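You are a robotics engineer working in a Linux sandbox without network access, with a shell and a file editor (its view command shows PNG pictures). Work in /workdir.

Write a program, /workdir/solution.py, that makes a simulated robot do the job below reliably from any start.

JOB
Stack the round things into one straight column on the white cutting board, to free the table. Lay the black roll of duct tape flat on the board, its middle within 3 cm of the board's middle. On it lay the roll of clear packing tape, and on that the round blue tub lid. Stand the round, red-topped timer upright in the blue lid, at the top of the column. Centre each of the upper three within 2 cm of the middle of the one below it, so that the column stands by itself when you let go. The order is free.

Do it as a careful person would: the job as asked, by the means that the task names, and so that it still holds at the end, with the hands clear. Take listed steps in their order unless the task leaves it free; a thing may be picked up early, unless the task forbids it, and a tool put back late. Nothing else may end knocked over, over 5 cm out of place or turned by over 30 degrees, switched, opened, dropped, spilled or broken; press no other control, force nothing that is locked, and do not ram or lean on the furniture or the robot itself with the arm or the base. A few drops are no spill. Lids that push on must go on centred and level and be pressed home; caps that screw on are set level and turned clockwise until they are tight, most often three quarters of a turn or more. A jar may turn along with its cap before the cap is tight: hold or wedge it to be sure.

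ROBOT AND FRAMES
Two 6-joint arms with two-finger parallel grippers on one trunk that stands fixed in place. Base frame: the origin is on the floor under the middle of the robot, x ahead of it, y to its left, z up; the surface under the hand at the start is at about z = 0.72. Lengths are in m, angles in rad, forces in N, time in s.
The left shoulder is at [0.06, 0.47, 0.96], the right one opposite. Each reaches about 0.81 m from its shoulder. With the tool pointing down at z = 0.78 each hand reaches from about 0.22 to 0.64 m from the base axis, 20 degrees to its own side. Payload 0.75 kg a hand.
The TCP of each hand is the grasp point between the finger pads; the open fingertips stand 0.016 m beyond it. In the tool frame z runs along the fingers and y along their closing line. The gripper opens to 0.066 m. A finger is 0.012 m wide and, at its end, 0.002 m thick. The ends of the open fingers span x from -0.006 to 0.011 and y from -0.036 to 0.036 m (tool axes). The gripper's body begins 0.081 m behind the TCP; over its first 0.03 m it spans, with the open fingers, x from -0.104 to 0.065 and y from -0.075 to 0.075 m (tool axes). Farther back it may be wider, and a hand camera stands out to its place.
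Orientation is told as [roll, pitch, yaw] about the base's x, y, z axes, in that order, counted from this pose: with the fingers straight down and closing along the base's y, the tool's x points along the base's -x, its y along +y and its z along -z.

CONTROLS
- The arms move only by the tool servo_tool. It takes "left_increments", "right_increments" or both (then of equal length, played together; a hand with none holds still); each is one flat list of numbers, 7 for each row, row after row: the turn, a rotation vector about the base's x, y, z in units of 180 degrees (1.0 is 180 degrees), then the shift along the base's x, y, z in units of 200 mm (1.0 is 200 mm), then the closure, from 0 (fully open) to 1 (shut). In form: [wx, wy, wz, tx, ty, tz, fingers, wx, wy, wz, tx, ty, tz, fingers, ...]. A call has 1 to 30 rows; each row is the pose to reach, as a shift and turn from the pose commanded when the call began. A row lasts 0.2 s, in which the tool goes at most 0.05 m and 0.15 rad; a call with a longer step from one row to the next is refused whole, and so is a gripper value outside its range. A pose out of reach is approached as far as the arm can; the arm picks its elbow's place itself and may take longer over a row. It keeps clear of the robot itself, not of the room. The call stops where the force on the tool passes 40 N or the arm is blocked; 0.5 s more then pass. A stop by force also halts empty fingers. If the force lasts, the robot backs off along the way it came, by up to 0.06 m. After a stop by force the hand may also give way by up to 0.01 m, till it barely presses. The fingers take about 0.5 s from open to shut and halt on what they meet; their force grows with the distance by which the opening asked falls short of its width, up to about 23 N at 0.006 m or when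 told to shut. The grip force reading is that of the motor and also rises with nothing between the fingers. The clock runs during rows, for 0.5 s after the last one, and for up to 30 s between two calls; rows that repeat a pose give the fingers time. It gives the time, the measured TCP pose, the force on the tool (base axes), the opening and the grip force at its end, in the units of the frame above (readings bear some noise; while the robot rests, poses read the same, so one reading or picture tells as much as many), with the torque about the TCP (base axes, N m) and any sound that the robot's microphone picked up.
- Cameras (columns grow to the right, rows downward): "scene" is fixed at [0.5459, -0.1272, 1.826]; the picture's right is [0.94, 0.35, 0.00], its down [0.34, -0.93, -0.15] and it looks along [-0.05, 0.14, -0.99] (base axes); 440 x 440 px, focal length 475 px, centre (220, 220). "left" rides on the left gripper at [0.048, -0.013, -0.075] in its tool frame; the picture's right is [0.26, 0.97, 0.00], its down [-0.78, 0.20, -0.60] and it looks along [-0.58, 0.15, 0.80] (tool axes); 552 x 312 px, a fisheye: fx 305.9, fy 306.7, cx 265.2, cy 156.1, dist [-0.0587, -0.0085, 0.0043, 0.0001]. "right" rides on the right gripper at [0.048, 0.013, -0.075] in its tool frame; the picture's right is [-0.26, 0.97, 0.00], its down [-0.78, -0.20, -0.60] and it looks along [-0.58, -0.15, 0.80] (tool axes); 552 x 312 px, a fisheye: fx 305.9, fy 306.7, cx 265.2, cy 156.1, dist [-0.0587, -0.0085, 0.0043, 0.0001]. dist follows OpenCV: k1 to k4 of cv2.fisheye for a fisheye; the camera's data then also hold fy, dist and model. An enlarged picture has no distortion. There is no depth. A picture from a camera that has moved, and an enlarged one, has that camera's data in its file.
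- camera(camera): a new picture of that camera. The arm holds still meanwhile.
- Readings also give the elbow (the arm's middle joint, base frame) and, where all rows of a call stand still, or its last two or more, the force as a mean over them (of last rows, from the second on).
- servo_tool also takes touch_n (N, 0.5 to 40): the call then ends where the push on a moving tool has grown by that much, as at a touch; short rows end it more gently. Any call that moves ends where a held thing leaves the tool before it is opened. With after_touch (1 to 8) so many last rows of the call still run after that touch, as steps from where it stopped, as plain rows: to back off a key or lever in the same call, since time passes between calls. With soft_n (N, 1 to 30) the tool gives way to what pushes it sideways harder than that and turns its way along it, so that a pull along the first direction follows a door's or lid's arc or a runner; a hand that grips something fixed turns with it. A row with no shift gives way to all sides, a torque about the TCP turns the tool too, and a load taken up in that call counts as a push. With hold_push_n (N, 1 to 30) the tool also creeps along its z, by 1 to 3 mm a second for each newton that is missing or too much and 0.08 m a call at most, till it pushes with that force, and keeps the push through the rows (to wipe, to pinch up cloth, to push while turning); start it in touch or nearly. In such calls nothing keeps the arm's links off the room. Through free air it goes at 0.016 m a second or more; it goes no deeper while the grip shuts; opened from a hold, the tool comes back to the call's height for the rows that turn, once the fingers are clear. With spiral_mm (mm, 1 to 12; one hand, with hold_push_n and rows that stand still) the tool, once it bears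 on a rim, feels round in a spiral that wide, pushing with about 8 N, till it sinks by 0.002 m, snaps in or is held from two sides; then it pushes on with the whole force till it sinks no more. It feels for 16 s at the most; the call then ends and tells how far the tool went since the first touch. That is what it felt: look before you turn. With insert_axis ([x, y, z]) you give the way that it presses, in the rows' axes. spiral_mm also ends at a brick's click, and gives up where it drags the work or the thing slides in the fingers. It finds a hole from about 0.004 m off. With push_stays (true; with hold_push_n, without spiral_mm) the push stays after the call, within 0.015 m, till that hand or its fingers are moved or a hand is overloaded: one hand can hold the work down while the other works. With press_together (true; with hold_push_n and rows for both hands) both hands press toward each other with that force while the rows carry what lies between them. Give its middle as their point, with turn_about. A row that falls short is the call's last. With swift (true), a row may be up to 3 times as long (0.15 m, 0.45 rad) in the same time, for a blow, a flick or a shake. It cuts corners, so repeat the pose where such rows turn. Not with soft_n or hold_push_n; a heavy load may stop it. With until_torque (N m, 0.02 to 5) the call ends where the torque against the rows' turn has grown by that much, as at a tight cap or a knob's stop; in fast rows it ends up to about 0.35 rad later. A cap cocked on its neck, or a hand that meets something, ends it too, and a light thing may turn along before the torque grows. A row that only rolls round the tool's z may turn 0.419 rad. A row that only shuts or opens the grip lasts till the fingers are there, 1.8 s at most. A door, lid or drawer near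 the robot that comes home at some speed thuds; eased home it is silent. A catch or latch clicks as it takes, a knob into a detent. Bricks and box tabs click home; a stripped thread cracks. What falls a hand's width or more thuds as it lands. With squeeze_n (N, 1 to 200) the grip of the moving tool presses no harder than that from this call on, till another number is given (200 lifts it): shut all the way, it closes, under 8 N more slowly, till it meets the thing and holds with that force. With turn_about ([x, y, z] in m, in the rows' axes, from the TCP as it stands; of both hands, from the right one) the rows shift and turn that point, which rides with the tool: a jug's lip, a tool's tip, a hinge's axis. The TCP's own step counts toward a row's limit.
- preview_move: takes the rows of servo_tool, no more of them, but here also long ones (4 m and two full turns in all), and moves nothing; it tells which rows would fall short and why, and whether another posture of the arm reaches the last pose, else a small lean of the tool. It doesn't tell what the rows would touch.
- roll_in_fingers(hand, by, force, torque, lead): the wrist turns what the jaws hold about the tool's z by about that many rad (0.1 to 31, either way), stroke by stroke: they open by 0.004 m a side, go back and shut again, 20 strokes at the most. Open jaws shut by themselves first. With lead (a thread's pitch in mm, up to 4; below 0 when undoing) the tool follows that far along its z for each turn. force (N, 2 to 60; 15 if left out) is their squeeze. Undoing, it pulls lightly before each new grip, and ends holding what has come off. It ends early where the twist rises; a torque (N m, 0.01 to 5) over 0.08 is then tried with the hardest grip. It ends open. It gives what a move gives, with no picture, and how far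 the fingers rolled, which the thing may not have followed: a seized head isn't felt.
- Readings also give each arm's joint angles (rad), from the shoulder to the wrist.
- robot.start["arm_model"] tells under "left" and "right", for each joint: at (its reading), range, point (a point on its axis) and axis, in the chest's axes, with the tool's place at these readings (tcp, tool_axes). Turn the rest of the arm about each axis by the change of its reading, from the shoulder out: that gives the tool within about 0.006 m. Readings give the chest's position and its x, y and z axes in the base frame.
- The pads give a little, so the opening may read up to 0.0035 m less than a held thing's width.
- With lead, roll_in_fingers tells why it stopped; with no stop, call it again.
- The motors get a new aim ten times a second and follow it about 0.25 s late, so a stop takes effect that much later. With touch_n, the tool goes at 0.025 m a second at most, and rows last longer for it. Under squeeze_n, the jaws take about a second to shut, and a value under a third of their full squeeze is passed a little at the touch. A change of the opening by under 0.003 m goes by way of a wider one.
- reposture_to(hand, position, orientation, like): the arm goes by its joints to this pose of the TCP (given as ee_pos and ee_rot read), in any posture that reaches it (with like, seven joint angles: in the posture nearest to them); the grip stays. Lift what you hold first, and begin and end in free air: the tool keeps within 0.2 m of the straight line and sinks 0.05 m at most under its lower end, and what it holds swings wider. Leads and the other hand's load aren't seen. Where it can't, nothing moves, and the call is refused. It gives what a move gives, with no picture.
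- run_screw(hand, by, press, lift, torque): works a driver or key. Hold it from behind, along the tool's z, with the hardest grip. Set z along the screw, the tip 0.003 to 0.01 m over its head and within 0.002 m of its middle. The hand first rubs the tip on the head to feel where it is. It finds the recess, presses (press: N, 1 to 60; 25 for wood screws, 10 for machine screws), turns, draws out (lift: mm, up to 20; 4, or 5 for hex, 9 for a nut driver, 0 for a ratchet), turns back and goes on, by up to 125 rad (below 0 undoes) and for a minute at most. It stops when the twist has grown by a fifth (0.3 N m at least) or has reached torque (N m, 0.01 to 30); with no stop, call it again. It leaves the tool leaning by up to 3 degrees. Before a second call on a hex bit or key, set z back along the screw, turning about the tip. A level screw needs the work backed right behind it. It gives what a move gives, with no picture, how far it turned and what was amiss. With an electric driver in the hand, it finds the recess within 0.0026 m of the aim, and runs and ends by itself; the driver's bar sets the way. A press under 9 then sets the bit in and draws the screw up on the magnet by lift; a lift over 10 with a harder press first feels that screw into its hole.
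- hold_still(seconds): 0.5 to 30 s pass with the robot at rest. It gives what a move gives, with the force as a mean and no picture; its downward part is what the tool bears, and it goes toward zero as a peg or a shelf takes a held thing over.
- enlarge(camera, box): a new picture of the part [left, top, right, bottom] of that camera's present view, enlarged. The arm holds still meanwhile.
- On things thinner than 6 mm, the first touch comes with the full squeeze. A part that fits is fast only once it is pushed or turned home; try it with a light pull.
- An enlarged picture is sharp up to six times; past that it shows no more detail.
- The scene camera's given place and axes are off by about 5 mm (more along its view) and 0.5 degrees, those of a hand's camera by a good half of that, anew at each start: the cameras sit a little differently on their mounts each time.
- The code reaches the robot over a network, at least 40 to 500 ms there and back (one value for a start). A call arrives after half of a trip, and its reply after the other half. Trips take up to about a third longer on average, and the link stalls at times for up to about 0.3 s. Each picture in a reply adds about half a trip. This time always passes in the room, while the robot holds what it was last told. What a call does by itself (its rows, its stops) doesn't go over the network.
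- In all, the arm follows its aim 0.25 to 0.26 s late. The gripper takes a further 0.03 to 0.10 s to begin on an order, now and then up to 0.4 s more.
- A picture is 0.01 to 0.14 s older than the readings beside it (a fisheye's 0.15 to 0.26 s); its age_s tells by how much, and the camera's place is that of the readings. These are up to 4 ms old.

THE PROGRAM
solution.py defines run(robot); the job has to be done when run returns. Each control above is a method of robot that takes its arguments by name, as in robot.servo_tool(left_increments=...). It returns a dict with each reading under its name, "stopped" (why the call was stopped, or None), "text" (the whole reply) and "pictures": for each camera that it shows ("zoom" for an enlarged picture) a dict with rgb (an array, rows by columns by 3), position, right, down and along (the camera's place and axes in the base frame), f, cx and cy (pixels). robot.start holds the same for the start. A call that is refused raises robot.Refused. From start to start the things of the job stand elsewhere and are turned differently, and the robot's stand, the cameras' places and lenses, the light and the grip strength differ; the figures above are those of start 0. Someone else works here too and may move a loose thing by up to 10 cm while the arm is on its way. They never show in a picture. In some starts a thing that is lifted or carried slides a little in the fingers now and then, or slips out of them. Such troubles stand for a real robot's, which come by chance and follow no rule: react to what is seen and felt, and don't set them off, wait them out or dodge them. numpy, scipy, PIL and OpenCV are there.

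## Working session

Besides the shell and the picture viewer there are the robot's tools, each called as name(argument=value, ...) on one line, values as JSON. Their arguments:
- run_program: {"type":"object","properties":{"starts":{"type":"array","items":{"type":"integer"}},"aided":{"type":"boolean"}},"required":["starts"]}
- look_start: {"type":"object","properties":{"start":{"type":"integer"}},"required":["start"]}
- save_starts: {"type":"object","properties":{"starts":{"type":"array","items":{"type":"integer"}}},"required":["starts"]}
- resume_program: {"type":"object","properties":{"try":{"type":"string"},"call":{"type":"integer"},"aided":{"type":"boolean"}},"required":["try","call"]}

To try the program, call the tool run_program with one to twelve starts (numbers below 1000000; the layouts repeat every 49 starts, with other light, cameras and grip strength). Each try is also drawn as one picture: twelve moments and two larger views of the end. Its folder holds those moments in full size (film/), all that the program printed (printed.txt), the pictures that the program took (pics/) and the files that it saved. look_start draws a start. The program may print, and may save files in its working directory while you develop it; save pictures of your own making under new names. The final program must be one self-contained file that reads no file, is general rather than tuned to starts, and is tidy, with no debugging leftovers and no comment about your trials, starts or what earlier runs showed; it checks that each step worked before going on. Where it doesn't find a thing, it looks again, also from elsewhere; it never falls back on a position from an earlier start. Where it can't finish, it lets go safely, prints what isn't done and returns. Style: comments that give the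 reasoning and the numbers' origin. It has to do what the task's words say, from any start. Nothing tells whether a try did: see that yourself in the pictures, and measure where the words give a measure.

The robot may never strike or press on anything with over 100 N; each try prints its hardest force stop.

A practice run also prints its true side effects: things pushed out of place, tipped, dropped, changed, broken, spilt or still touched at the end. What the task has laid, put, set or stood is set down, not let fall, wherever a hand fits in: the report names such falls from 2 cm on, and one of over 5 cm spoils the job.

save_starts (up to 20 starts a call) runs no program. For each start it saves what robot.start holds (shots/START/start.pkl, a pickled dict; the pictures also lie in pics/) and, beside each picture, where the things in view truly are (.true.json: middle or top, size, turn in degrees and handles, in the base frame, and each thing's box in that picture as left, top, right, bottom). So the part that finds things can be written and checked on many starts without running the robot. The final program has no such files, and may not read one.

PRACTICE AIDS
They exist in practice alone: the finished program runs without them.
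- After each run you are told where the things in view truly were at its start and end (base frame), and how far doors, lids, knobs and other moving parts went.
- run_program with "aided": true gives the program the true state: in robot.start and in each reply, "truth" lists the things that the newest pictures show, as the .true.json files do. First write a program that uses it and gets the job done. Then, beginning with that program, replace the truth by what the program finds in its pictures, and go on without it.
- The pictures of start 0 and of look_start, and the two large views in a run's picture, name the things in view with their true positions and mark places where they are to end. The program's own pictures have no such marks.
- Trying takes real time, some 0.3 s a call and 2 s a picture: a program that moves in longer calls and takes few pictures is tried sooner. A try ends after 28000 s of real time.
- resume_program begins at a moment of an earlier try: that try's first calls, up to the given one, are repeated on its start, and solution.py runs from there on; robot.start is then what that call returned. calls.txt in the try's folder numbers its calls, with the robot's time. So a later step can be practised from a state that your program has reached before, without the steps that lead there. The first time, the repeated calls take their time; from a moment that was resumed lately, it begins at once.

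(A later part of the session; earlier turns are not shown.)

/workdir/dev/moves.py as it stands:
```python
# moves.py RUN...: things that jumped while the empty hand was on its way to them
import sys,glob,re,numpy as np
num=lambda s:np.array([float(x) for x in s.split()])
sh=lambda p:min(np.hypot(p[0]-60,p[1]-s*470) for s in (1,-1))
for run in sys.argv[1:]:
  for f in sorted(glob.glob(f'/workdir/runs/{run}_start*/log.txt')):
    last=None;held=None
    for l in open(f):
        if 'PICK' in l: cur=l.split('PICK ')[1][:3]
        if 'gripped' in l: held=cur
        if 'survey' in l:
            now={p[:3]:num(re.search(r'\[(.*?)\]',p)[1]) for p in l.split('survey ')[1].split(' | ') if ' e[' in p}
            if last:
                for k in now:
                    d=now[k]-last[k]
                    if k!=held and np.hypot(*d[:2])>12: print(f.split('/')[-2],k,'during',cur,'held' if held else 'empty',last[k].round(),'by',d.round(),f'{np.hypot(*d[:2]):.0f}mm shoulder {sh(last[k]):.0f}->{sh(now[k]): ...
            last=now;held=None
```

```bash
cd /workdir && ls && python dev/holds.py 012 && python dev/bias.py 012 && python dev/moves.py 012
```

```text
__pycache__
dev
pics
runs
shots
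solution.py
src
start0
 15 duct l t0.38 g38 | 0(38,1) 2(35,1) 2(34,2) | down 0 off173
 15 duct r t0.22 g36 | 3(36,1) 2(36,0) 5(36,1) | down 1 off4
 15 pack l t0.30 g34 | 1(34,2) 16(46,5) 15(44,6) | down 6 off181
 15 pack r t0.22 g28 | 5(29,3) 2(29,4) 2k(29,4) | down -4 off8
 15 tub r t0.22 g23 | 5(24,1) 20(30,2) 10(31,3) | down 2 off2
 15 time r t0.15 g31 | 0(30,1) 0k(30,1) 0(30,1) | down -3 off5
 16 duct l t0.22 g36 | 0(35,1) 0(36,1) 0k(36,1) | down 2 off177
 16 duct r t0.22 ! the right hand's camera does not show the duct tape where it was. off109
 16 duct r t0.22 g34 | 1(34,3) 1(33,4) | down 2 off2
 16 pack l t0.30 g33 | 1(32,1) 0(36,1) 0k(37,2) | down 1 off167
 16 pack r t0.22 g36 | 1(37,2) 2(38,2) 2(38,2) | down 1 off4
 16 tub r t0.22 g28 | 11(29,2) 8(28,1) 10(30,1) | down 3 off6
 16 time r t0.15 g34 | 0(33,0) 2(33,1) 1(34,1) | down 1 off3
 17 duct l t0.53 g37 | 4(39,2) 6(40,4) 6(40,4) | down 7 off4
 17 pack l t0.53 g32 | 0(29,2) 0k(31,2) 3(34,7) | down 4 off6
 17 tub r t0.30 g26 | 7(30,6) 6(30,7) 14(35,7) | down -0 off12
 17 time r t0.22 g36 | 5(36,1) 5(36,1) 3(37,1) | down 3 off10
 18 duct l t0.30 ! the left hand's camera does not show the duct tape where it was. off377
 18 duct l t0.30 g35 | 2(35,1) 1(34,1) 2(34,1) | down -0 off183
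 18 duct r t0.22 g38 | 0(39,1) 0(39,1) 1(38,0) | down 3 off5
 18 pack r t0.67 g39 | 1(40,0) 2(38,3) 2k(35,5) | down 4 off16
 18 pack r t0.30 g38 | 10k(38,2) 1(38,1) | down 4 off9
 18 tub r t0.22 g26 | 1(28,3) 2(28,4) 4(29,4) | down 0 off3
 18 time r t0.15 g35 | 0(35,0) 3(36,0) 4(35,1) | down 2 off2
 19 duct l t0.53 g30 | 4(30,1) 3(32,1) 3(33,1) | down -2 off15
 19 pack l t0.30 g33 | 0(32,1) 0(30,5) 0k(33,6) | down 1 off9
 19 tub r t0.45 g30 | 4(34,5) 3(33,4) 6(35,5) | down 5 off9
 19 time r t0.38 g34 | 2(34,0) 2(38,3) 3(40,3) | down 7 off1
 20 duct l t0.30 ! the left hand's camera does not show the duct tape where it was. off402
 20 duct l t0.45 g37 | 3(38,2) 3(39,1) 3(39,1) | down 5 off7
 20 pack l t0.22 g36 | 2(35,1) 2(37,2) 3(38,2) | down 4 off5
 20 tub r t0.30 g27 | 9(29,3) 10(30,4) 13(30,4) | down 1 off2
 20 time r t0.38 g35 | 45(81,0) ! STOP stopped in row 1 (right hand): the held thing left the tool; the ! stopped in row 1 (right hand): the held thing left the tool; the comm off360
 20 time r t0.38 g31 | 34(66,0) 34(67,1) 35(68,2) | down 34 off1
 21 duct l t0.45 g34 | 1(35,1) 1(33,2) 1(32,2) | down -2 off11
 21 pack l t0.38 ! the left hand's camera does not show the packing tape where it was. off342
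 21 pack l t0.38 g34 | 0(33,1) 0k(31,1) 4(32,5) | down -0 off10
 21 tub r t0.30 g24 | 8(28,4) 14(32,5) 15(32,5) | down 2 off8
 21 time r t0.22 g31 | ! STOP stopped in row 7 (right hand): the held thing left the tool; the ! stopped in row 7 (right hand): the held thing left the tool; the comm off313
 21 time r t0.22 g34 | 2(34,1) 2(32,1) 2(32,1) | down -1 off4
 23 duct l t0.53 g36 | 4(36,1) 5(38,1) 1(39,1) | down 3 off5
 23 pack l t0.53 g36 | 4(36,2) ! STOP stopped in row 10 (left hand): the held thing left the tool; the ! stopped in row 10 (left hand): the held thing left the tool; the comm off317
 23 pack l t0.53 g36 | 35(64,1) 33(69,4) 33k(69,5) ! STOP stopped in row 5 (left hand): the held thing left the tool; the  ! stopped in row 5 (left hand): the held thing left the tool; the comma off21
 23 pack r t0.22 g35 | 3(37,2) 3k(39,2) | down 0 off0
 23 tub r t0.22 g27 | 11(30,5) 8(29,5) 9(31,5) | down 0 off5
 23 time r t0.22 g34 | 3(33,0) 0(32,0) 4(33,0) | down -1 off5
 24 duct l t0.60 g33 | 9(35,6) 11(35,7) 10(36,7) | down 6 off4
 24 pack l t0.60 g33 | 10k(32,3) 10k(31,4) 10k(31,4) | down -1 off0
 24 tub r t0.30 g24 | 10(26,3) 8(24,4) 13(28,4) | down -2 off1
 24 time r t0.15 ! the right hand's camera does not show the timer where it was. off210
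 24 time r t0.22 g32 | 3(31,1) 3(31,0) 3(32,0) | down -1 off1
 25 duct l t0.22 g36 | 10k(35,2) 2(36,0) 4(37,0) | down 2 off178
 25 duct r t0.22 g38 | 2(38,1) 3(37,0) 3(38,0) | down 2 off2
 25 pack l t0.22 g37 | 6(36,2) 7(38,2) 8(38,2) | down 2 off182
 25 pack r t0.22 g36 | 1(37,1) 1k(36,1) 5(37,1) | down 1 off6
 25 tub r t0.22 g27 | 3(27,1) 4(27,2) 7(30,2) | down 2 off7
 25 time r t0.07 g30 | 0(29,0) 0k(30,0) 1(30,0) | down -2 off6
 26 duct l t0.45 g37 | 4(39,2) 6(39,4) 6(38,4) | down 5 off4
 26 pack l t0.38 g36 | 1(34,1) 1(33,0) 2(34,1) | down -1 off7
 26 tub r t0.30 g26 | 4(26,1) 3(25,1) 7(26,1) | down -1 off7
 26 time r t0.38 g32 | 1(32,1) 0(32,2) 1(32,2) | down -1 off3
 27 duct l t0.67 g32 | 8(33,5) 6(29,8) 2(28,8) | down -0 off156
 27 duct r t0.22 ! the right hand's camera does not show the duct tape where it was. off112
 27 duct r t0.22 g36 | 0(37,3) ! STOP stopped in row 1 (right hand): the held thing left the tool; the ! stopped in row 1 (right hand): the held thing left the tool; the comm off11
 27 duct r t0.22 g37 | 3(37,2) 3(37,2) | down 2 off5
 27 pack l t0.22 g32 | 1(33,1) 2(33,4) 3(32,4) | down -6 off145
 27 pack r t0.22 g34 | 0(35,1) 0k(34,1) 0k(37,2) | down -1 off6
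 27 tub r t0.22 g30 | 10(34,6) 9(35,8) 11(37,9) | down 3 off4
 27 time r t0.07 g32 | 0(31,0) 2(31,2) 0(33,2) | down 1 off7
duc 0 9 ahead -1.6±2.6 left*side 3.1±3.5 held-ahead 3.5±3.3 gripped-ahead 4.8 down-ahead 1.2 base xy -1.0 -0.4 max 6 downz 1.4±0.9
duc 0.42 8 ahead -1.2±6.3 left*side 2.3±4.2 held-ahead 7.6±2.5 gripped-ahead 4.8 down-ahead -0.1 base xy -4.2 -1.1 max 15 downz 2.8±3.4
pac 0 14 ahead 5.4±4.0 left*side -0.7±3.0 held-ahead 4.1±3.1 gripped-ahead 3.1 down-ahead 1.7 base xy 3.5 -2.0 max 13 downz 0.7±3.0
pac 0.42 3 ahead 7.1±6.4 left*side 1.7±2.1 held-ahead 8.7±2.2 gripped-ahead 3.1 down-ahead 1.3 base xy 4.4 -0.2 max 16 downz 2.3±2.3
tub 0 11 ahead 0.6±5.2 left*side 1.3±2.7 held-ahead 0.3±3.2 gripped-ahead 0.3 down-ahead 1.8 base xy 0.8 -0.3 max 12 downz 0.9±1.5
tub 0.42 1 ahead 8.5±0.0 left*side 2.2±0.0 held-ahead 2.3±0.0 gripped-ahead 4.3 down-ahead 1.3 base xy 7.6 4.5 max 9 downz 4.9±0.0
tim 0 12 ahead 2.3±4.6 left*side 0.3±1.6 held-ahead -0.7±1.9 gripped-ahead -0.1 down-ahead 1.7 base xy 1.5 1.7 max 12 downz 3.3±9.7
012_start16 duc during duc empty [272. -81. 732.] by [ 55. -50.   0.] 74mm shoulder 443->432
012_start18 duc during duc empty [618. 244. 720.] by [-79. -18.   0.] 81mm shoulder 603->538
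012_start20 duc during duc empty [621. 335. 720.] by [ 64. -13.   0.] 65mm shoulder 577->642
012_start21 pac during pac empty [413. 348. 720.] by [ 79. -46.   0.] 92mm shoulder 374->464
012_start24 tim during tim empty [ 417. -339.  720.] by [68. 62.  0.] 92mm shoulder 380->467
012_start27 duc during duc empty [ 330. -134.  732.] by [ 48. -18.   0.] 51mm shoulder 431->450
```

```bash
cd /workdir && cat src/10_head.py src/20_vision.py src/30_things.py
```

```text
"""Stack duct tape, packing tape, tub lid and timer into one column on the cutting board.

Each thing is found in the scene camera, measured again in the hand camera just before it is
gripped, carried low, set down by feel and measured once more where it stands. The rolls and the
lid are wider than the gripper and are pinched at their wall; the timer is gripped across its
middle. Where no single arm reaches both ends of the way, the thing changes hands on the board.
"""
from collections import namedtuple
from contextlib import suppress
from dataclasses import dataclass
from itertools import dropwhile

import cv2
import numpy as np
from scipy.optimize import least_squares
from scipy.spatial.transform import Rotation

TABLE_Z = 0.72                  # given with the task
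BOARD_Z = TABLE_Z + 0.0115      # the board is 11.5 mm thick
FULL_OPEN = 0.066               # the gripper's widest opening
UP = np.array([0.0, 0.0, 1.0])


class Trouble(Exception):
    """A step did not work out; the text says what was seen or felt."""


def unit(v):
    return v / np.linalg.norm(v, axis=-1, keepdims=True)


def at_height(point, z):
    return np.array([point[0], point[1], z])


def apart(a, b):
    """Distance between two places as seen from above."""
    return float(np.hypot(a[0] - b[0], a[1] - b[1]))


def flat(points):
    """Places as seen from above, as complex numbers: a product with exp(1j * angle) turns them."""
    points = np.asarray(points)
    return points[..., 0] + 1j * points[..., 1]


def about_z(angle):
    return Rotation.from_rotvec(angle * UP).as_matrix()


def ring_of(radius, count):
    """Points on a level circle round the origin."""
    angle = np.linspace(0, 2 * np.pi, count, endpoint=False)
    return radius * np.stack([np.cos(angle), np.sin(angle), np.zeros(count)], axis=1)


# ----------------------------------------------------------------------------------------------
# Seeing: known outlines are laid onto the edges in a picture
# ----------------------------------------------------------------------------------------------

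GREY, BLUE, RED = range(3)                  # the tones of a picture
MORE, LESS, EITHER = range(3)               # the kinds of edge: more or less of its tone inside


class View:
    """A picture and its camera. Colours count as shares of the bright table's, which undoes any cast."""

    def __init__(self, picture, position=None, axes=None):
        self.picture = picture
        self.position = np.array(picture["position"] if position is None else position, float)
        self.axes = np.array([picture[k] for k in ("right", "down", "along")] if axes is None else axes, float)
        rgb = cv2.GaussianBlur(picture["rgb"].astype(np.float32), (0, 0), 0.7)
        rgb /= np.maximum(np.percentile(rgb, 85, axis=(0, 1)), 40.0)
        red, green, blue = np.moveaxis(rgb, 2, 0)
        grey = rgb.mean(axis=2)
        self.tones = np.stack([grey, (blue - red) / (grey + 0.5), red - green])     # blue counts in shade too
        self.clear = np.zeros(red.shape, np.uint8)      # 1 where neither border nor finger is in the way
        self.clear[3:-3, 3:-3] = 1

    def project(self, points):
        c = self.picture
        v = (points - self.position) @ self.axes.T
        if c.get("model") == "fisheye":
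            radius = np.hypot(v[..., 0], v[..., 1]) + 1e-9
            angle = np.minimum(np.arctan2(radius, v[..., 2]), 1.5)
            scale = angle * (1 + sum(k * angle ** (2 * i + 2) for i, k in enumerate(c["dist"]))) / radius
        else:
            scale = 1.0 / np.maximum(v[..., 2], 1e-3)
        return v[..., :2] * scale[..., None] * [c["f"], c.get("fy", c["f"])] + [c["cx"], c["cy"]]

    def scale_at(self, point):
        """Pixels for each metre at this point's distance."""
        return self.picture["f"] / np.linalg.norm(point - self.position)

    def cells(self, pixels):
        """Row and column of these pixels, kept inside the picture."""
        rows, columns = self.clear.shape
        return (np.clip(np.rint(pixels[..., 1]), 0, rows - 1).astype(int),
                np.clip(np.rint(pixels[..., 0]), 0, columns - 1).astype(int))

    def paint(self, image, points):
        """Set the image to 0 where the convex body with these corners shows."""
        cv2.fillConvexPoly(image, cv2.convexHull(self.project(points).astype(np.int32)), 0)

    def sample(self, image, pixels):
        """The image's values at a two-dimensional array of pixels, interpolated."""
        pixels = pixels.astype(np.float32)
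        return cv2.remap(image, pixels[..., 0], pixels[..., 1], cv2.INTER_LINEAR, borderMode=cv2.BORDER_REPLICATE)


def shrunk(picture, by):
    """A hand camera's picture with so many times fewer pixels each way."""
    rgb = cv2.resize(picture["rgb"], None, fx=1 / by, fy=1 / by, interpolation=cv2.INTER_AREA)
    return dict(picture, rgb=rgb, f=picture["f"] / by, fy=picture["fy"] / by,
                cx=(picture["cx"] + 0.5) / by - 0.5, cy=(picture["cy"] + 0.5) / by - 0.5)


@dataclass
class Outline:
    """Points on the edges of a shape, in its own frame; each field has one entry for each point."""
    points: np.ndarray
    along: np.ndarray       # the edge's direction
    outward: np.ndarray     # across the edge, away from the inside
    faces: np.ndarray       # normals of the two faces that meet here; seen if just one faces the camera
    tone: np.ndarray
    kind: np.ndarray
    contrast: np.ndarray    # the least change of tone that counts as this edge
    main: np.ndarray        # whether the edge is sure to show, so that a fit can be judged by it

    @classmethod
    def of(cls, points, along, outward, tone, kind, contrast, main=True, faces=None):
        count = len(points)
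        if faces is None:
            faces = np.tile([UP, -UP], (count, 1, 1))
        vectors = (np.broadcast_to(v, (count, 3)) for v in (points, along, outward))
        return cls(*vectors, faces, *(np.full(count, x) for x in (tone, kind, contrast, main)))

    def __add__(self, other):
        return Outline(*(np.concatenate(pair) for pair in zip(vars(self).values(), vars(other).values())))

    def seen(self, view, place, turn):
        """Pixels, outward normals and visibility of the points; `place` may be a list of places."""
        points = np.asarray(place)[..., None, :] + self.points @ turn.T
        pixels = view.project(points)
        along = view.project(points + 1e-3 * self.along @ turn.T) - pixels
        outward = view.project(points + 1e-3 * self.outward @ turn.T) - pixels
        normals = unit(along[..., ::-1] * [1, -1] + 1e-9)
        normals *= np.where((normals * outward).sum(-1, keepdims=True) < 0, -1, 1)
        facing = ((view.position - points)[..., None, :] * (self.faces @ turn.T)).sum(-1) > 0
        shows = facing[..., 0] != facing[..., 1]
        return pixels, normals, shows, view.clear[view.cells(pixels)] > 0


def rim(radius, height, tone, kind, contrast, main=True, faces=None):
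    """A level circle. `faces` gives the slopes (degrees) of the normals of the faces that meet in it."""
    outward = ring_of(1.0, 56)
    if faces is not None:
        faces = np.stack([np.cos(a) * outward + np.sin(a) * UP for a in np.radians(faces)], axis=1)
    return Outline.of(radius * outward + height * UP, np.cross(UP, outward), outward, tone, kind, contrast, main, faces)


def stroke(start, end, outward, count, kind, contrast):
    """A straight grey edge."""
    start, end = np.array(start, float), np.array(end, float)
    points = start + np.linspace(0, 1, count)[:, None] * (end - start)
    return Outline.of(points, unit(end - start), np.array(outward, float), GREY, kind, contrast)


def likely_places(view, outline, places, step, count, turns=(np.eye(3),)):
    """The few (place, turn) pairs of a grid at which the outline meets the most edges that run its way."""
    if len(places) == 0:
        return []
    size = 2 * int(np.ceil(0.6 * step * view.scale_at(places.mean(axis=0)))) + 1
    blot = cv2.getStructuringElement(cv2.MORPH_ELLIPSE, (size, size))
    directions = np.arange(16) * np.pi / 8
    slopes = np.zeros((3, 16, *view.clear.shape), np.float32)
    for tone in set(outline.tone):
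        dx, dy = (cv2.Sobel(view.tones[tone], cv2.CV_32F, *order) / 4 for order in ((1, 0), (0, 1)))
        strength, direction = np.hypot(dx, dy), np.arctan2(dy, dx)
        for i, way in enumerate(directions):
            slopes[tone, i] = cv2.dilate((strength * (np.cos(direction - way) > 0.93)).astype(np.float32), blot)
    scores = np.zeros((len(turns), len(places)))
    for t, turn in enumerate(turns):
        for first in range(0, len(places), 2000):
            pixels, normals, shows, clear = outline.seen(view, places[first:first + 2000], turn)
            way = np.rint(np.arctan2(normals[..., 1], normals[..., 0]) * 8 / np.pi).astype(int)
            cells = view.cells(pixels)
            rising = slopes[(outline.tone, way % 16, *cells)] * (outline.kind != MORE)
            falling = slopes[(outline.tone, (way + 8) % 16, *cells)] * (outline.kind != LESS)
            slope = np.maximum(rising, falling)
            worth = slope / (slope + outline.contrast) * (shows & clear)
            # Hidden points count a little against a place, or a scrap of edge at the border would win.
            scores[t, first:first + 2000] = worth.sum(-1) / (1 + (shows * np.where(clear, 1.0, 0.4)).sum(-1))
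    best = []
    for _ in range(count):
        t, i = np.unravel_index(np.argmax(scores), scores.shape)
        if scores[t, i] <= 0:
            break
        best.append((places[i], turns[t]))
        scores[:, np.linalg.norm(places - places[i], axis=1) < 3.5 * step] = 0
    return best


def nearest_edges(view, outline, pixels, normals, reach):
    """For each point, how far along its normal (px) its edge lies, and whether there is one."""
    offsets = np.arange(-reach - 1.5, reach + 1.51, 0.5)
    line = pixels[:, None] + offsets[:, None] * normals[:, None]
    values = np.choose(outline.tone[:, None], [view.sample(tone, line) for tone in view.tones])
    fall = values[:, :-6] - values[:, 6:]       # across 3 px, about the blur of an edge
    response = np.choose(outline.kind[:, None], [fall, -fall, np.abs(fall)])
    offsets = offsets[3:-3]
    peaks = (response[:, 1:-1] >= response[:, :-2]) & (response[:, 1:-1] >= response[:, 2:])
    best = np.argmax(response[:, 1:-1] * peaks * np.exp(-(offsets[1:-1] / reach) ** 2), axis=1) + 1
    before, peak, after = (response[np.arange(len(best)), best + i] for i in (-1, 0, 1))
    between = np.clip((after - before) / (2 * np.maximum(2 * peak - before - after, 1e-6)), -1, 1)
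    return offsets[best] + 0.5 * between, (peak > outline.contrast) & (peak >= np.maximum(before, after))


Fit = namedtuple("Fit", "place turn support in_view matches")


def snap(view, outline, place, turn, freedom):
    """Pull the outline onto the picture's edges.

    `freedom` tells how far it is expected to shift along (m) and turn about (rad) x, y and z.
    The fit's support is the share of the main points in view that end within 1.2 px of an edge.
    """
    def posed(x):
        change = x * freedom
        return place + change[:3], Rotation.from_rotvec(change[3:]).as_matrix() @ turn

    x = np.zeros(6)
    for reach in (9, 6, 4, 3, 3):
        pixels, normals, shows, clear = outline.seen(view, *posed(x))
        offsets, found = nearest_edges(view, outline, pixels, normals, reach)
        use = shows & clear & found
        if use.sum() < 10:
            return Fit(place, turn, 0.0, 0.0, 0)
        goals = pixels[use] + offsets[use, None] * normals[use]

        def misfit(x, points=outline.points[use], goals=goals, normals=normals[use], soft=reach / 4):
            where, turned = posed(x)
            miss = ((view.project(where + points @ turned.T) - goals) * normals).sum(-1)
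            return np.r_[np.sign(miss) * soft * np.sqrt(np.log1p((miss / soft) ** 2)), x]

        x = least_squares(misfit, x, max_nfev=15).x
    pixels, normals, shows, clear = outline.seen(view, *posed(x))
    offsets, found = nearest_edges(view, outline, pixels, normals, 3)
    matched = shows & clear & found & (np.abs(offsets) < 1.2)
    main, judged = shows & outline.main, shows & clear & outline.main
    return Fit(*posed(x), (matched & main).sum() / max(judged.sum(), 1), judged.sum() / max(main.sum(), 1), matched.sum())


def best_fit(fits):
    return max(fits, key=lambda fit: fit.matches, default=None)


def grid(low, high, step, heights):
    xs, ys = (np.arange(low[i], high[i] + step / 2, step) for i in (0, 1))
    return np.stack(np.meshgrid(xs, ys, heights), axis=-1).reshape(-1, 3)


# ----------------------------------------------------------------------------------------------
# The things. Sizes and tones were measured in close pictures. A place is the middle of a foot.
# ----------------------------------------------------------------------------------------------

@dataclass(eq=False)
class Thing:
    name: str
    radius: float
    height: float
    seat: float             # height at which the next thing rests on it
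    wall: float             # radius of the middle of the pinched wall; 0 if gripped across
    tip_height: float       # how high over its foot the fingertips grip
    opening: float          # how far the fingers are open as they reach round it
    held_width: tuple       # the opening's range with the thing in the fingers
    creep: float            # how far the closing fingers wedge it ahead
    top: np.ndarray         # points on its top
    tones: tuple            # the top's ranges of GREY, BLUE and RED
    outline: Outline

    def hull(self, place, margin):
        return np.concatenate([place + ring_of(self.radius + margin, 24) + z * UP for z in (0, self.height)])

    def has_colour(self, view, places):
        """For each place, whether most of what shows of the top would have the thing's colour."""
        cells = view.cells(view.project(np.asarray(places)[..., None, :] + self.top))
        low, high = np.transpose(self.tones)
        tones, clear = np.moveaxis(view.tones, 0, 2)[cells], view.clear[cells] > 0
        return (((tones > low) & (tones < high)).all(-1) & clear).sum(-1) > 0.6 * clear.sum(-1)

    def fit(self, view, places, step, freedom):
        """The best fit near one of these places, or None if the thing shows at none of them."""
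        places = places[self.has_colour(view, places)]
        fits = [snap(view, self.outline, *start, freedom) for start in likely_places(view, self.outline, places, step, 3)]
        # The things' own edges give a support of 0.8 to 1, chance edges of 0.5 at the most.
        return best_fit(f for f in fits if f.support > 0.7 and f.in_view > 0.3 and self.has_colour(view, f.place))


ANY, NEUTRAL = (-9, 9), (-0.15, 0.15)
TOP_EDGE, FOOT_EDGE, FAR_INSIDE = (90, 0), (0, -90), (180, -90)

DUCT_TAPE = Thing(
    "duct tape", radius=0.0575, height=0.048, seat=0.048,
    wall=0.048, tip_height=0.018, opening=FULL_OPEN, held_width=(0.012, 0.036), creep=0.008,
    top=ring_of(0.049, 12) + 0.048 * UP, tones=((0, 0.68), NEUTRAL, NEUTRAL),
    outline=rim(0.0411, 0.048, GREY, MORE, 0.06)                        # the cardboard core against the black
    + rim(0.0575, 0.048, GREY, LESS, 0.06, faces=TOP_EDGE)
    + rim(0.0575, 0.0, GREY, LESS, 0.06, main=False, faces=FOOT_EDGE))
PACKING_TAPE = Thing(
    "packing tape", radius=0.0525, height=0.048, seat=0.048,
    wall=0.045, tip_height=0.018, opening=FULL_OPEN, held_width=(0.008, 0.032), creep=0.003,
    top=ring_of(0.046, 12) + 0.048 * UP, tones=((0.55, 9), NEUTRAL, NEUTRAL),
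    outline=rim(0.040, 0.048, GREY, LESS, 0.03)                         # the core's dark end; the film hardly shows
    + rim(0.0378, 0.048, GREY, MORE, 0.03, main=False, faces=FAR_INSIDE)
    + rim(0.039, 0.0, GREY, LESS, 0.04, main=False, faces=FAR_INSIDE)
    + rim(0.0525, 0.048, GREY, EITHER, 0.02, main=False)
    + rim(0.0525, 0.0, GREY, EITHER, 0.02, main=False, faces=FOOT_EDGE))
LID = Thing(
    "tub lid", radius=0.055, height=0.018, seat=0.004,
    wall=0.054, tip_height=0.008, opening=0.03, held_width=(0.0008, 0.010), creep=0.001,
    top=ring_of(0.044, 12) + 0.005 * UP, tones=(ANY, (0.15, 9), ANY),
    outline=rim(0.0546, 0.018, BLUE, MORE, 0.04, faces=TOP_EDGE)
    + rim(0.0544, 0.018, GREY, EITHER, 0.03, main=False, faces=FOOT_EDGE)   # the glossy wall may mirror the table
    + rim(0.0539, 0.003, BLUE, MORE, 0.04, main=False, faces=FOOT_EDGE))
TIMER = Thing(
    "timer", radius=0.031, height=0.062, seat=0.062,
    wall=0.0, tip_height=0.016, opening=FULL_OPEN, held_width=(0.052, 0.0645), creep=0.0,
    top=ring_of(0.015, 12) + 0.061 * UP, tones=(ANY, ANY, (0.25, 9)),
    outline=rim(0.0309, 0.0502, RED, MORE, 0.08, faces=(10, -90))       # the red cap's foot and rounded shoulder
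    + rim(0.0295, 0.0557, RED, MORE, 0.08, faces=(10, 55))
    + rim(0.026, 0.0586, RED, MORE, 0.08, faces=(55, 90)))
COLUMN = [DUCT_TAPE, PACKING_TAPE, LID, TIMER]


def level_of(thing):
    """The height of the thing's foot in the finished column."""
    return BOARD_Z + sum(lower.seat for lower in COLUMN[:COLUMN.index(thing)])


BOARD_HALF = np.array([0.23, 0.157])


def board_outline():
    """The straight parts of the top face's edges; the corners are rounded over 0.025 m."""
    x, y = BOARD_HALF
    strokes = []
    for s in (1, -1):
        strokes += [stroke([0.025 - x, s * y, 0], [x - 0.025, s * y, 0], [0, s, 0], 20, MORE, 0.03),
                    stroke([s * x, 0.025 - y, 0], [s * x, y - 0.025, 0], [s, 0, 0], 14, MORE, 0.03)]
    return sum(strokes[1:], strokes[0])


def finger_outline():
    """The open fingers as their camera sees them, in tool axes: end, far inner edge, near outer edge."""
    strokes = []
    for s in (1, -1):
        strokes += [stroke([-0.0009, s * 0.033, 0.016], [0.0068, s * 0.033, 0.016], [0, -s, 0], 6, LESS, 0.08),
                    stroke([-0.0026, s * 0.0332, 0.014], [-0.0161, s * 0.0369, -0.024], [0, -s, 0], 14, LESS, 0.08),
                    stroke([0.008, s * 0.036, 0.015], [0.012, s * 0.0436, -0.004], [1, 0, 1], 12, LESS, 0.08)]
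    return sum(strokes[1:], strokes[0])


def finger_hull(side, opening, depths):
    """Corners of one finger's cross-sections at these distances behind its tip, in tool axes."""
    return np.array([[x, side * (opening / 2 + y), 0.016 - d] for d in depths
                     for x in (-0.002 - 0.36 * d, 0.008 + 0.25 * d) for y in (0.1 * d, 0.003 + 0.45 * d)])


BOARD, FINGERS = board_outline(), finger_outline()


def fit_board(view, freedom, last=None):
    """The board where it was last, or else anywhere in front of the robot; None if it does not show."""
    def best_of(starts):
        fits = [snap(view, BOARD, *start, freedom) for start in starts]
        return best_fit(f for f in fits if f.support > 0.65 and f.in_view > 0.6 and abs(f.place[2] - BOARD_Z) < 0.04)

    turns = [about_z(angle) for angle in np.radians(np.arange(-90, 90, 5))]
    places = grid([0.3, -0.35], [0.8, 0.35], 0.015, [BOARD_Z])
    return last and best_of([last[:2]]) or best_of(likely_places(view, BOARD, places, 0.015, 4, turns))
```

```bash
cd /workdir && cat src/40_arm.py src/50_plan.py
```

```text
# ----------------------------------------------------------------------------------------------
# The arms
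# ----------------------------------------------------------------------------------------------

TOOL_DOWN = np.diag([-1.0, 1.0, -1.0])      # the tool's axes at roll = pitch = yaw = 0
JOINTS = [0, 1, 3, 4, 5, 6]                 # the third of the seven readings is no real joint
# Friction leaves each joint this far (rad) behind its command. Measured in free air, and taken
# a tenth smaller: too little is made up by the next correction, too much would overshoot.
JOINT_LAG = np.array([0.0025, 0.016, 0.008, 0.002, 0.0035, 0.003])
# Shoulder and elbow also sag under the arm's weight: rad for each metre that the tool stands out.
JOINT_SAG = np.array([0.0, 0.03, 0.025, 0.0, 0.0, 0.0])


class Pose(namedtuple("Pose", "point heading tilt")):
    """A pose of the TCP with a level closing line.

    The fingers lean by `tilt` from straight down towards the compass direction `heading`.
    Leaning about the closing line keeps the pads upright, so what they hold stays level.
    """

    @property
    def axes(self):
        ch, sh, ct, st = np.cos(self.heading), np.sin(self.heading), np.cos(self.tilt), np.sin(self.tilt)
        return np.array([[-ch * ct, -sh, ch * st], [-sh * ct, ch, sh * st], [-st, 0.0, -ct]])

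    @property
    def ahead(self):
        return np.array([np.cos(self.heading), np.sin(self.heading), 0.0])

    @property
    def left(self):
        return np.array([-np.sin(self.heading), np.cos(self.heading), 0.0])

    def shifted(self, by):
        return self._replace(point=self.point + by)

    def towards(self, other, share):
        return Pose(*(a + (b - a) * share for a, b in zip(self, other)))


class Arm:
    """One arm: its kinematics, its readings, and moves that allow for the joints' friction."""

    def __init__(self, robot, name, readings):
        self.robot, self.name, self.readings = robot, name, readings
        self.side = 1 if name == "left" else -1
        model = robot.start["arm_model"][name]
        chest, turn = np.array(robot.start["chest position"]), np.array(robot.start["chest axes"])
        self.rest = np.array(model["at"])[JOINTS]
        self.pivots = chest + np.array(model["point"])[JOINTS] @ turn
        self.spindles = unit(np.array(model["axis"])[JOINTS] @ turn)
        self.rest_tcp = chest + np.array(model["tcp"]) @ turn
        self.rest_axes = Rotation.from_matrix((np.array(model["tool_axes"]) @ turn).T).as_matrix()
        self.shoulder, elbow, wrist = self.pivots[[1, 2, 4]]
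        self.upper_arm = np.linalg.norm(elbow - self.shoulder)
        self.forearm = np.linalg.norm(wrist - elbow)
        self.hand_length = np.linalg.norm(self.rest_tcp - wrist)
        # How far from upright the upper arm leans with its joint at the end of its range.
        lean = np.arccos((elbow - self.shoulder)[2] / self.upper_arm)
        self.lean_limit = lean + model["range"][1][1] - model["at"][1]
        self.lag = np.zeros(6)
        self.opening = FULL_OPEN

    @property
    def point(self):
        return np.array(self.readings[self.name + "_ee_pos"])

    @property
    def axes(self):
        return Rotation.from_euler("xyz", self.readings[self.name + "_ee_rot"]).as_matrix() @ TOOL_DOWN

    @property
    def pose(self):
        axes = self.axes
        heading = np.arctan2(-axes[0, 1], axes[1, 1])
        return Pose(self.point, heading, np.arctan2(-axes[2, 0], -axes[2, 2]))

    @property
    def width(self):
        return self.readings[self.name + "_width"]

    @property
    def joints(self):
        return np.array(self.readings[self.name + "_joint angles"])[JOINTS]

    def forward(self, joints):
        """The TCP's place, axes and Jacobian at these joint angles."""
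        turn, shift, pivots, spindles = np.eye(3), np.zeros(3), [], []
        steps = Rotation.from_rotvec(self.spindles * (joints - self.rest)[:, None]).as_matrix()
        for step, pivot, spindle in zip(steps, self.pivots, self.spindles):
            pivots.append(turn @ pivot + shift)
            spindles.append(turn @ spindle)
            shift = shift + turn @ (pivot - step @ pivot)
            turn = turn @ step
        point = turn @ self.rest_tcp + shift
        jacobian = np.vstack([np.cross(spindles, point - np.array(pivots)).T, np.transpose(spindles)])
        return point, turn @ self.rest_axes, jacobian

    def command_for(self, joints, lag):
        """The place and axes that must be commanded for the joints to come to rest at these angles."""
        return self.forward(joints + lag + JOINT_SAG * self.forward(joints)[2][2])[:2]

    def inverse(self, pose, joints):
        """The joint angles for this pose that lie nearest to the given ones."""
        for _ in range(20):
            point, axes, jacobian = self.forward(joints)
            miss = np.r_[pose.point - point, Rotation.from_matrix(pose.axes @ axes.T).as_rotvec()]
            if np.abs(miss).max() < 1e-5:
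                break
            step = np.linalg.solve(jacobian.T @ jacobian + 1e-5 * np.eye(6), jacobian.T @ miss)
            joints = joints + np.clip(step, -0.2, 0.2)
        return joints

    def wrist_of(self, pose):
        """The wrist's centre at this pose, from the shoulder."""
        return pose.point - self.hand_length * pose.axes[:, 2] - self.shoulder

    def span(self, height):
        """How far out the wrist may go at this height over the shoulder.

        15 mm short of a straight elbow, where the arm would be hard to steer, and 0.05 rad short
        of the shoulder's end stop, which limits it when the wrist is low.
        """
        stretch = np.sqrt((self.upper_arm + self.forearm - 0.015) ** 2 - height ** 2)
        lean = self.lean_limit - 0.05
        drop = np.clip(self.upper_arm * np.cos(lean) - height, 0.0, self.forearm)
        return np.minimum(stretch, self.upper_arm * np.sin(lean) + np.sqrt(self.forearm ** 2 - drop ** 2))

    def forearm_slope(self, out, height):
        """How steeply the forearm points down with the wrist so far out and so high."""
        distance = np.hypot(out, height)
        cosine = (distance ** 2 + self.forearm ** 2 - self.upper_arm ** 2) / (2 * distance * self.forearm)
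        return np.arccos(np.clip(cosine, -1, 1)) - np.arctan2(height, out)

    def reach_left(self, pose):
        """By how much (m) the arm could reach farther out; negative if the pose is too far."""
        wrist = self.wrist_of(pose)
        return self.span(wrist[2]) - np.hypot(wrist[0], wrist[1])

    def within_reach(self, pose):
        """The pose itself or, if it is too far, the nearest one at the same height."""
        return pose.shifted(min(self.reach_left(pose), 0.0) * unit(at_height(self.wrist_of(pose), 0.0)))

    def send(self, rows, **options):
        closure = 1.0 - self.opening / FULL_OPEN
        flat = [float(x) for row in rows for x in (*(row[:3] / np.pi), *(row[3:] / 0.2), closure)]
        try:
            reply = self.robot.servo_tool(**{self.name + "_increments": flat}, **options)
        except self.robot.Refused as refusal:
            raise Trouble(f"a move of the {self.name} arm was refused: {refusal}") from None
        self.readings.update(reply)
        if reply["stopped"]:
            self.lag = np.zeros(6)      # a stop puts the command back to where the tool is
            raise Trouble(reply["stopped"])

    def play(self, poses):
        """Run through these poses, one a row, with each joint's lag added to its command."""
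        joints, lag = self.joints, self.lag
        start, start_axes = self.command_for(joints, lag)
        rows, last = [], np.zeros(6)
        for pose in poses:
            before, joints = joints, self.inverse(self.within_reach(pose), joints)
            # The lag turns round with the joint, within the first 2 mm or so of the way.
            lag = np.clip(lag + 8.0 * (joints - before), -JOINT_LAG, JOINT_LAG)
            point, axes = self.command_for(joints, lag)
            row = np.r_[Rotation.from_matrix(axes @ start_axes.T).as_rotvec(), point - start]
            # A row may turn 0.15 rad and go 0.05 m at the most.
            parts = int(max(np.linalg.norm((row - last)[:3]) / 0.14, np.linalg.norm((row - last)[3:]) / 0.048)) + 1
            rows += [last + (row - last) * (i + 1) / parts for i in range(parts)]
            last = row
        rows.append(last)               # one row at rest lets the arm settle
        done = np.zeros(6)
        for first in range(0, len(rows), 30):
            batch = rows[first:first + 30]
            undo = Rotation.from_rotvec(done[:3]).inv()
            self.send([np.r_[(Rotation.from_rotvec(r[:3]) * undo).as_rotvec(), r[3:] - done[3:]] for r in batch])
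            done = batch[-1]
        self.lag = np.clip(joints + lag - self.joints, -JOINT_LAG, JOINT_LAG)

    def follow(self, waypoints, speed):
        """Go through the waypoints at about this speed (m/s), with a soft start and stop."""
        poses = [self.pose, *waypoints]
        # A turn counts as the way that a point 0.25 m out would go.
        legs = [max(np.linalg.norm(b.point - a.point), 0.25 * np.hypot(b.heading - a.heading, b.tilt - a.tilt), 1e-6)
                for a, b in zip(poses, poses[1:])]
        way = np.r_[0.0, np.cumsum(legs)]
        count = int(way[-1] / (0.2 * speed)) + 2
        rows = np.arange(count)
        pace = np.minimum(np.minimum(rows + 1, count - rows), 3.0)
        path = []
        for place in np.interp(np.cumsum(pace) / pace.sum() * way[-1], way, np.arange(len(poses))):
            i = min(int(place), len(poses) - 2)
            path.append(poses[i].towards(poses[i + 1], place - i))
        self.play(path)

    def settle(self, pose, within, blocked=0.03):
        """Correct what is left of a move, three times at the most."""
        for _ in range(3):
            miss = np.linalg.norm(self.within_reach(pose).point - self.point)
            if miss < within:
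                return
            if miss > blocked:
                raise Trouble(f"the {self.name} hand stopped {miss * 1000:.0f} mm short of its aim")
            self.play([pose])

    def set_fingers(self, opening, rows=4):
        self.opening = opening
        self.send([np.zeros(6)] * rows)




# ----------------------------------------------------------------------------------------------
# Planning: which hand takes a thing, how it leans and heads, and how high it carries
# ----------------------------------------------------------------------------------------------

TILTS = np.arange(0.0, 1.06, 0.075)             # more lean reaches farther, till the gripper meets the table
HEADINGS = np.radians(np.arange(-130, 131, 5))
CLEARANCE = 0.036                               # room for a thing to slide in the fingers, yet any fall stays short
RELAY_COST = 1.0                                # the unit of all costs: one more grip and set-down

Obstacle = namedtuple("Obstacle", "place radius top")
Plan = namedtuple("Plan", "cost arm tilt side pick_heading goal place_heading")


def hand_points(opening):
    """Points on the fingers, the gripper's body (as given with the task) and the wrist, in tool axes."""
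    fingers = [finger_hull(side, opening, np.arange(0.0, 0.081, 0.02)) for side in (1, -1)]
    body = [[x, y, -0.081] for x in (-0.104, -0.06, -0.02, 0.02, 0.065) for y in np.linspace(-0.075, 0.075, 5)]
    back = [[0.065, y, z] for y in (-0.04, 0.0, 0.04) for z in (-0.07, -0.11, -0.15, -0.2)]
    return np.concatenate([*fingers, body, back])


def grip_offset(thing, tilt, side):
    """The TCP's place from the thing's, for heading 0.

    A leaning finger meets a round wall at both ends of the part that dips into the ring. That part
    is kept under 5 cm long, to fit the hole, and is centred on it, or closing would shove the ring.
    """
    finger = finger_hull(1, 0.0, np.arange(0.0, 0.08, 0.002)) @ Pose(0, 0.0, tilt).axes.T
    over_tip = finger[:, 2] - finger[:, 2].min()
    if not thing.wall:
        return np.array([0.0, 0.0, thing.tip_height - finger[:, 2].min()])
    depth = min(thing.height - thing.tip_height, 0.045 / np.tan(tilt + 0.245))      # 0.245: the finger's taper
    dipped = finger[over_tip < depth, 0]
    return np.array([-(dipped.min() + dipped.max()) / 2, side * thing.wall, thing.height - depth - finger[:, 2].min()])


def grip_pose(thing, place, heading, tilt, side):
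    return Pose(place + about_z(heading) @ grip_offset(thing, tilt, side), heading, tilt)


def shortfall(value, enough, least):
    """A cost that grows from 0 at `enough` to 1 at `least`, and is endless below that."""
    share = np.maximum((enough - value) / (enough - least), 0.0)
    return np.where(share > 1, np.inf, share ** 2)


def grip_costs(arm, thing, places, tilt, side, obstacles):
    """How awkward it is to hold the thing at each place of the scene (rows) with each heading (columns)."""
    offset, lean, turns = grip_offset(thing, tilt, side), Pose(0, 0.0, tilt).axes, np.exp(1j * HEADINGS)
    wrist = offset - arm.hand_length * lean[:, 2]
    out = flat(arm.from_scene(places) - arm.shoulder)[:, None] + turns * flat(wrist)
    height = (places - arm.shoulder)[:, 2:] + wrist[2]
    swing = np.angle(turns / out)           # of the heading out of the arm's own plane
    # With the hand in line with the forearm, the wrist's joints would have to spin round.
    bend = np.pi / 2 - np.arctan(np.tan(tilt) * np.cos(swing)) - arm.forearm_slope(np.abs(out), height)
    costs = ((tilt - 0.25) ** 2 + 0.15 * swing ** 2     # a slight lean gives the camera its best view
             + shortfall(-np.abs(swing), -1.2, -1.7) + shortfall(bend, 0.35, 0.1)
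             + shortfall(arm.span(height + 0.02) - np.abs(out), 0.035, 0.0) + shortfall(np.abs(out), 0.26, 0.18))
    hand = offset + hand_points(thing.opening) @ lean.T
    costs += shortfall(hand[hand[:, 0] < -0.06, 2].min() + places[:, 2:] - TABLE_Z, 0.035, 0.012)
    for obstacle in obstacles:
        beside = np.abs(flat(places - obstacle.place)[:, None, None] + turns[:, None] * flat(hand)) - obstacle.radius
        above = places[:, 2, None, None] + hand[:, 2] - obstacle.top
        costs += 2 * shortfall(np.maximum(beside, above).min(axis=-1), 0.03, 0.004)
    return costs


def clutter_costs(thing, sighting, side):
    """For each heading, how much the close picture shows where the outer finger would come down.

    The bare table is plain. Whatever is not may be the tape's sticky loose end, or a pencil.
    """
    view, grey = sighting.view, sighting.view.tones[GREY]
    smooth = cv2.GaussianBlur(grey, (0, 0), 2.5)
    detail = np.abs(grey - smooth) / (smooth + 0.2)
    marks = (detail > 6 * np.median(detail)).astype(np.float32)     # well over the picture's grain
    view.paint(marks, thing.hull(sighting.place, 0.01))
    density = cv2.GaussianBlur(marks, (0, 0), 0.012 * view.scale_at(sighting.place))
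    left = np.stack([-np.sin(HEADINGS), np.cos(HEADINGS), 0 * HEADINGS], axis=1)
    tips = sighting.place + side * (thing.wall + 0.025) * left + thing.tip_height * UP
    # The clear loose end marks only a fiftieth of its patch, and must count in full.
    return 0.8 * np.minimum(density[view.cells(view.project(tips))] / 0.02, 1.0)


def best_headings(arms, thing, sighting, goals, obstacles, misses):
    """For each grip, the best headings and their costs: at the thing's place, then at each goal."""
    places = np.array([sighting.place, *goals])
    for side in (1, -1) if thing.wall else (0,):
        clutter = clutter_costs(thing, sighting, side) if side else 0.0
        for arm in arms:
            # What went wrong at a place is next tried from another side.
            shunned = sum(np.outer(np.abs(flat(places - place)) < 0.025, np.exp(-((HEADINGS - heading) / 0.5) ** 2))
                          for who, place, heading in misses if who is arm)
            for tilt in TILTS:
                costs = grip_costs(arm, thing, places, tilt, side, obstacles) + shunned
                costs[0] += clutter
                yield (arm, tilt, side), costs.min(axis=1), HEADINGS[costs.argmin(axis=1)]


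def plan_move(arms, thing, sighting, goal, spots, obstacles, misses):
    """The best next move towards the goal: straight there, or to one of the free spots on the way.

    Without a goal, any spot will do.
    """
    goals = [*spots] if goal is None else [*spots, goal]
    grips, costs, headings = zip(*best_headings(arms, thing, sighting, goals, obstacles, misses))
    costs = np.array(costs)
    totals = costs[:, :1] + costs[:, 1:]
    if goal is not None:
        totals[:, :-1] += RELAY_COST + (costs[:, 1:-1] + costs[:, -1:]).min(axis=0)
    if not np.isfinite(totals).any():
        raise Trouble(f"no hand has the reach and the room to move the {thing.name}")
    grip, i = np.unravel_index(np.argmin(totals), totals.shape)
    return Plan(totals[grip, i], *grips[grip], headings[grip][0], goals[i], headings[grip][i + 1])


def lift_needed(pose, points, obstacles):
    """How far the pose must rise for these points (tool axes) to pass over all obstacles."""
    points = pose.point + points @ pose.axes.T
    lifts = [o.top + CLEARANCE - points[np.abs(flat(points - o.place)) < o.radius + 0.025, 2] for o in obstacles]
    return np.concatenate([[0.0], *lifts]).max()


def way_over(start, end, lowest, points, obstacles):
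    """Waypoints from over `start` to over `end`, no higher than the obstacles make it."""
    shares = np.linspace(0, 1, 25)
    poses = [start.towards(end, share) for share in shares]
    poses = [pose._replace(point=at_height(pose.point, lowest)) for pose in poses]
    lifts = np.array([lift_needed(pose, points, obstacles) for pose in poses])
    way = shares * max(apart(start.point, end.point), 0.1 * abs(end.heading - start.heading))
    # Ramps of 60 degrees lead up to each hump, and to the heights of both ends.
    lifts[[0, -1]] = np.maximum(lifts[[0, -1]], [start.point[2] - lowest, end.point[2] - lowest])
    lifts = (lifts - 1.7 * np.abs(way[:, None] - way)).max(axis=1)
    return [pose.shifted(lift * UP) for pose, lift in zip(poses, lifts)]
```

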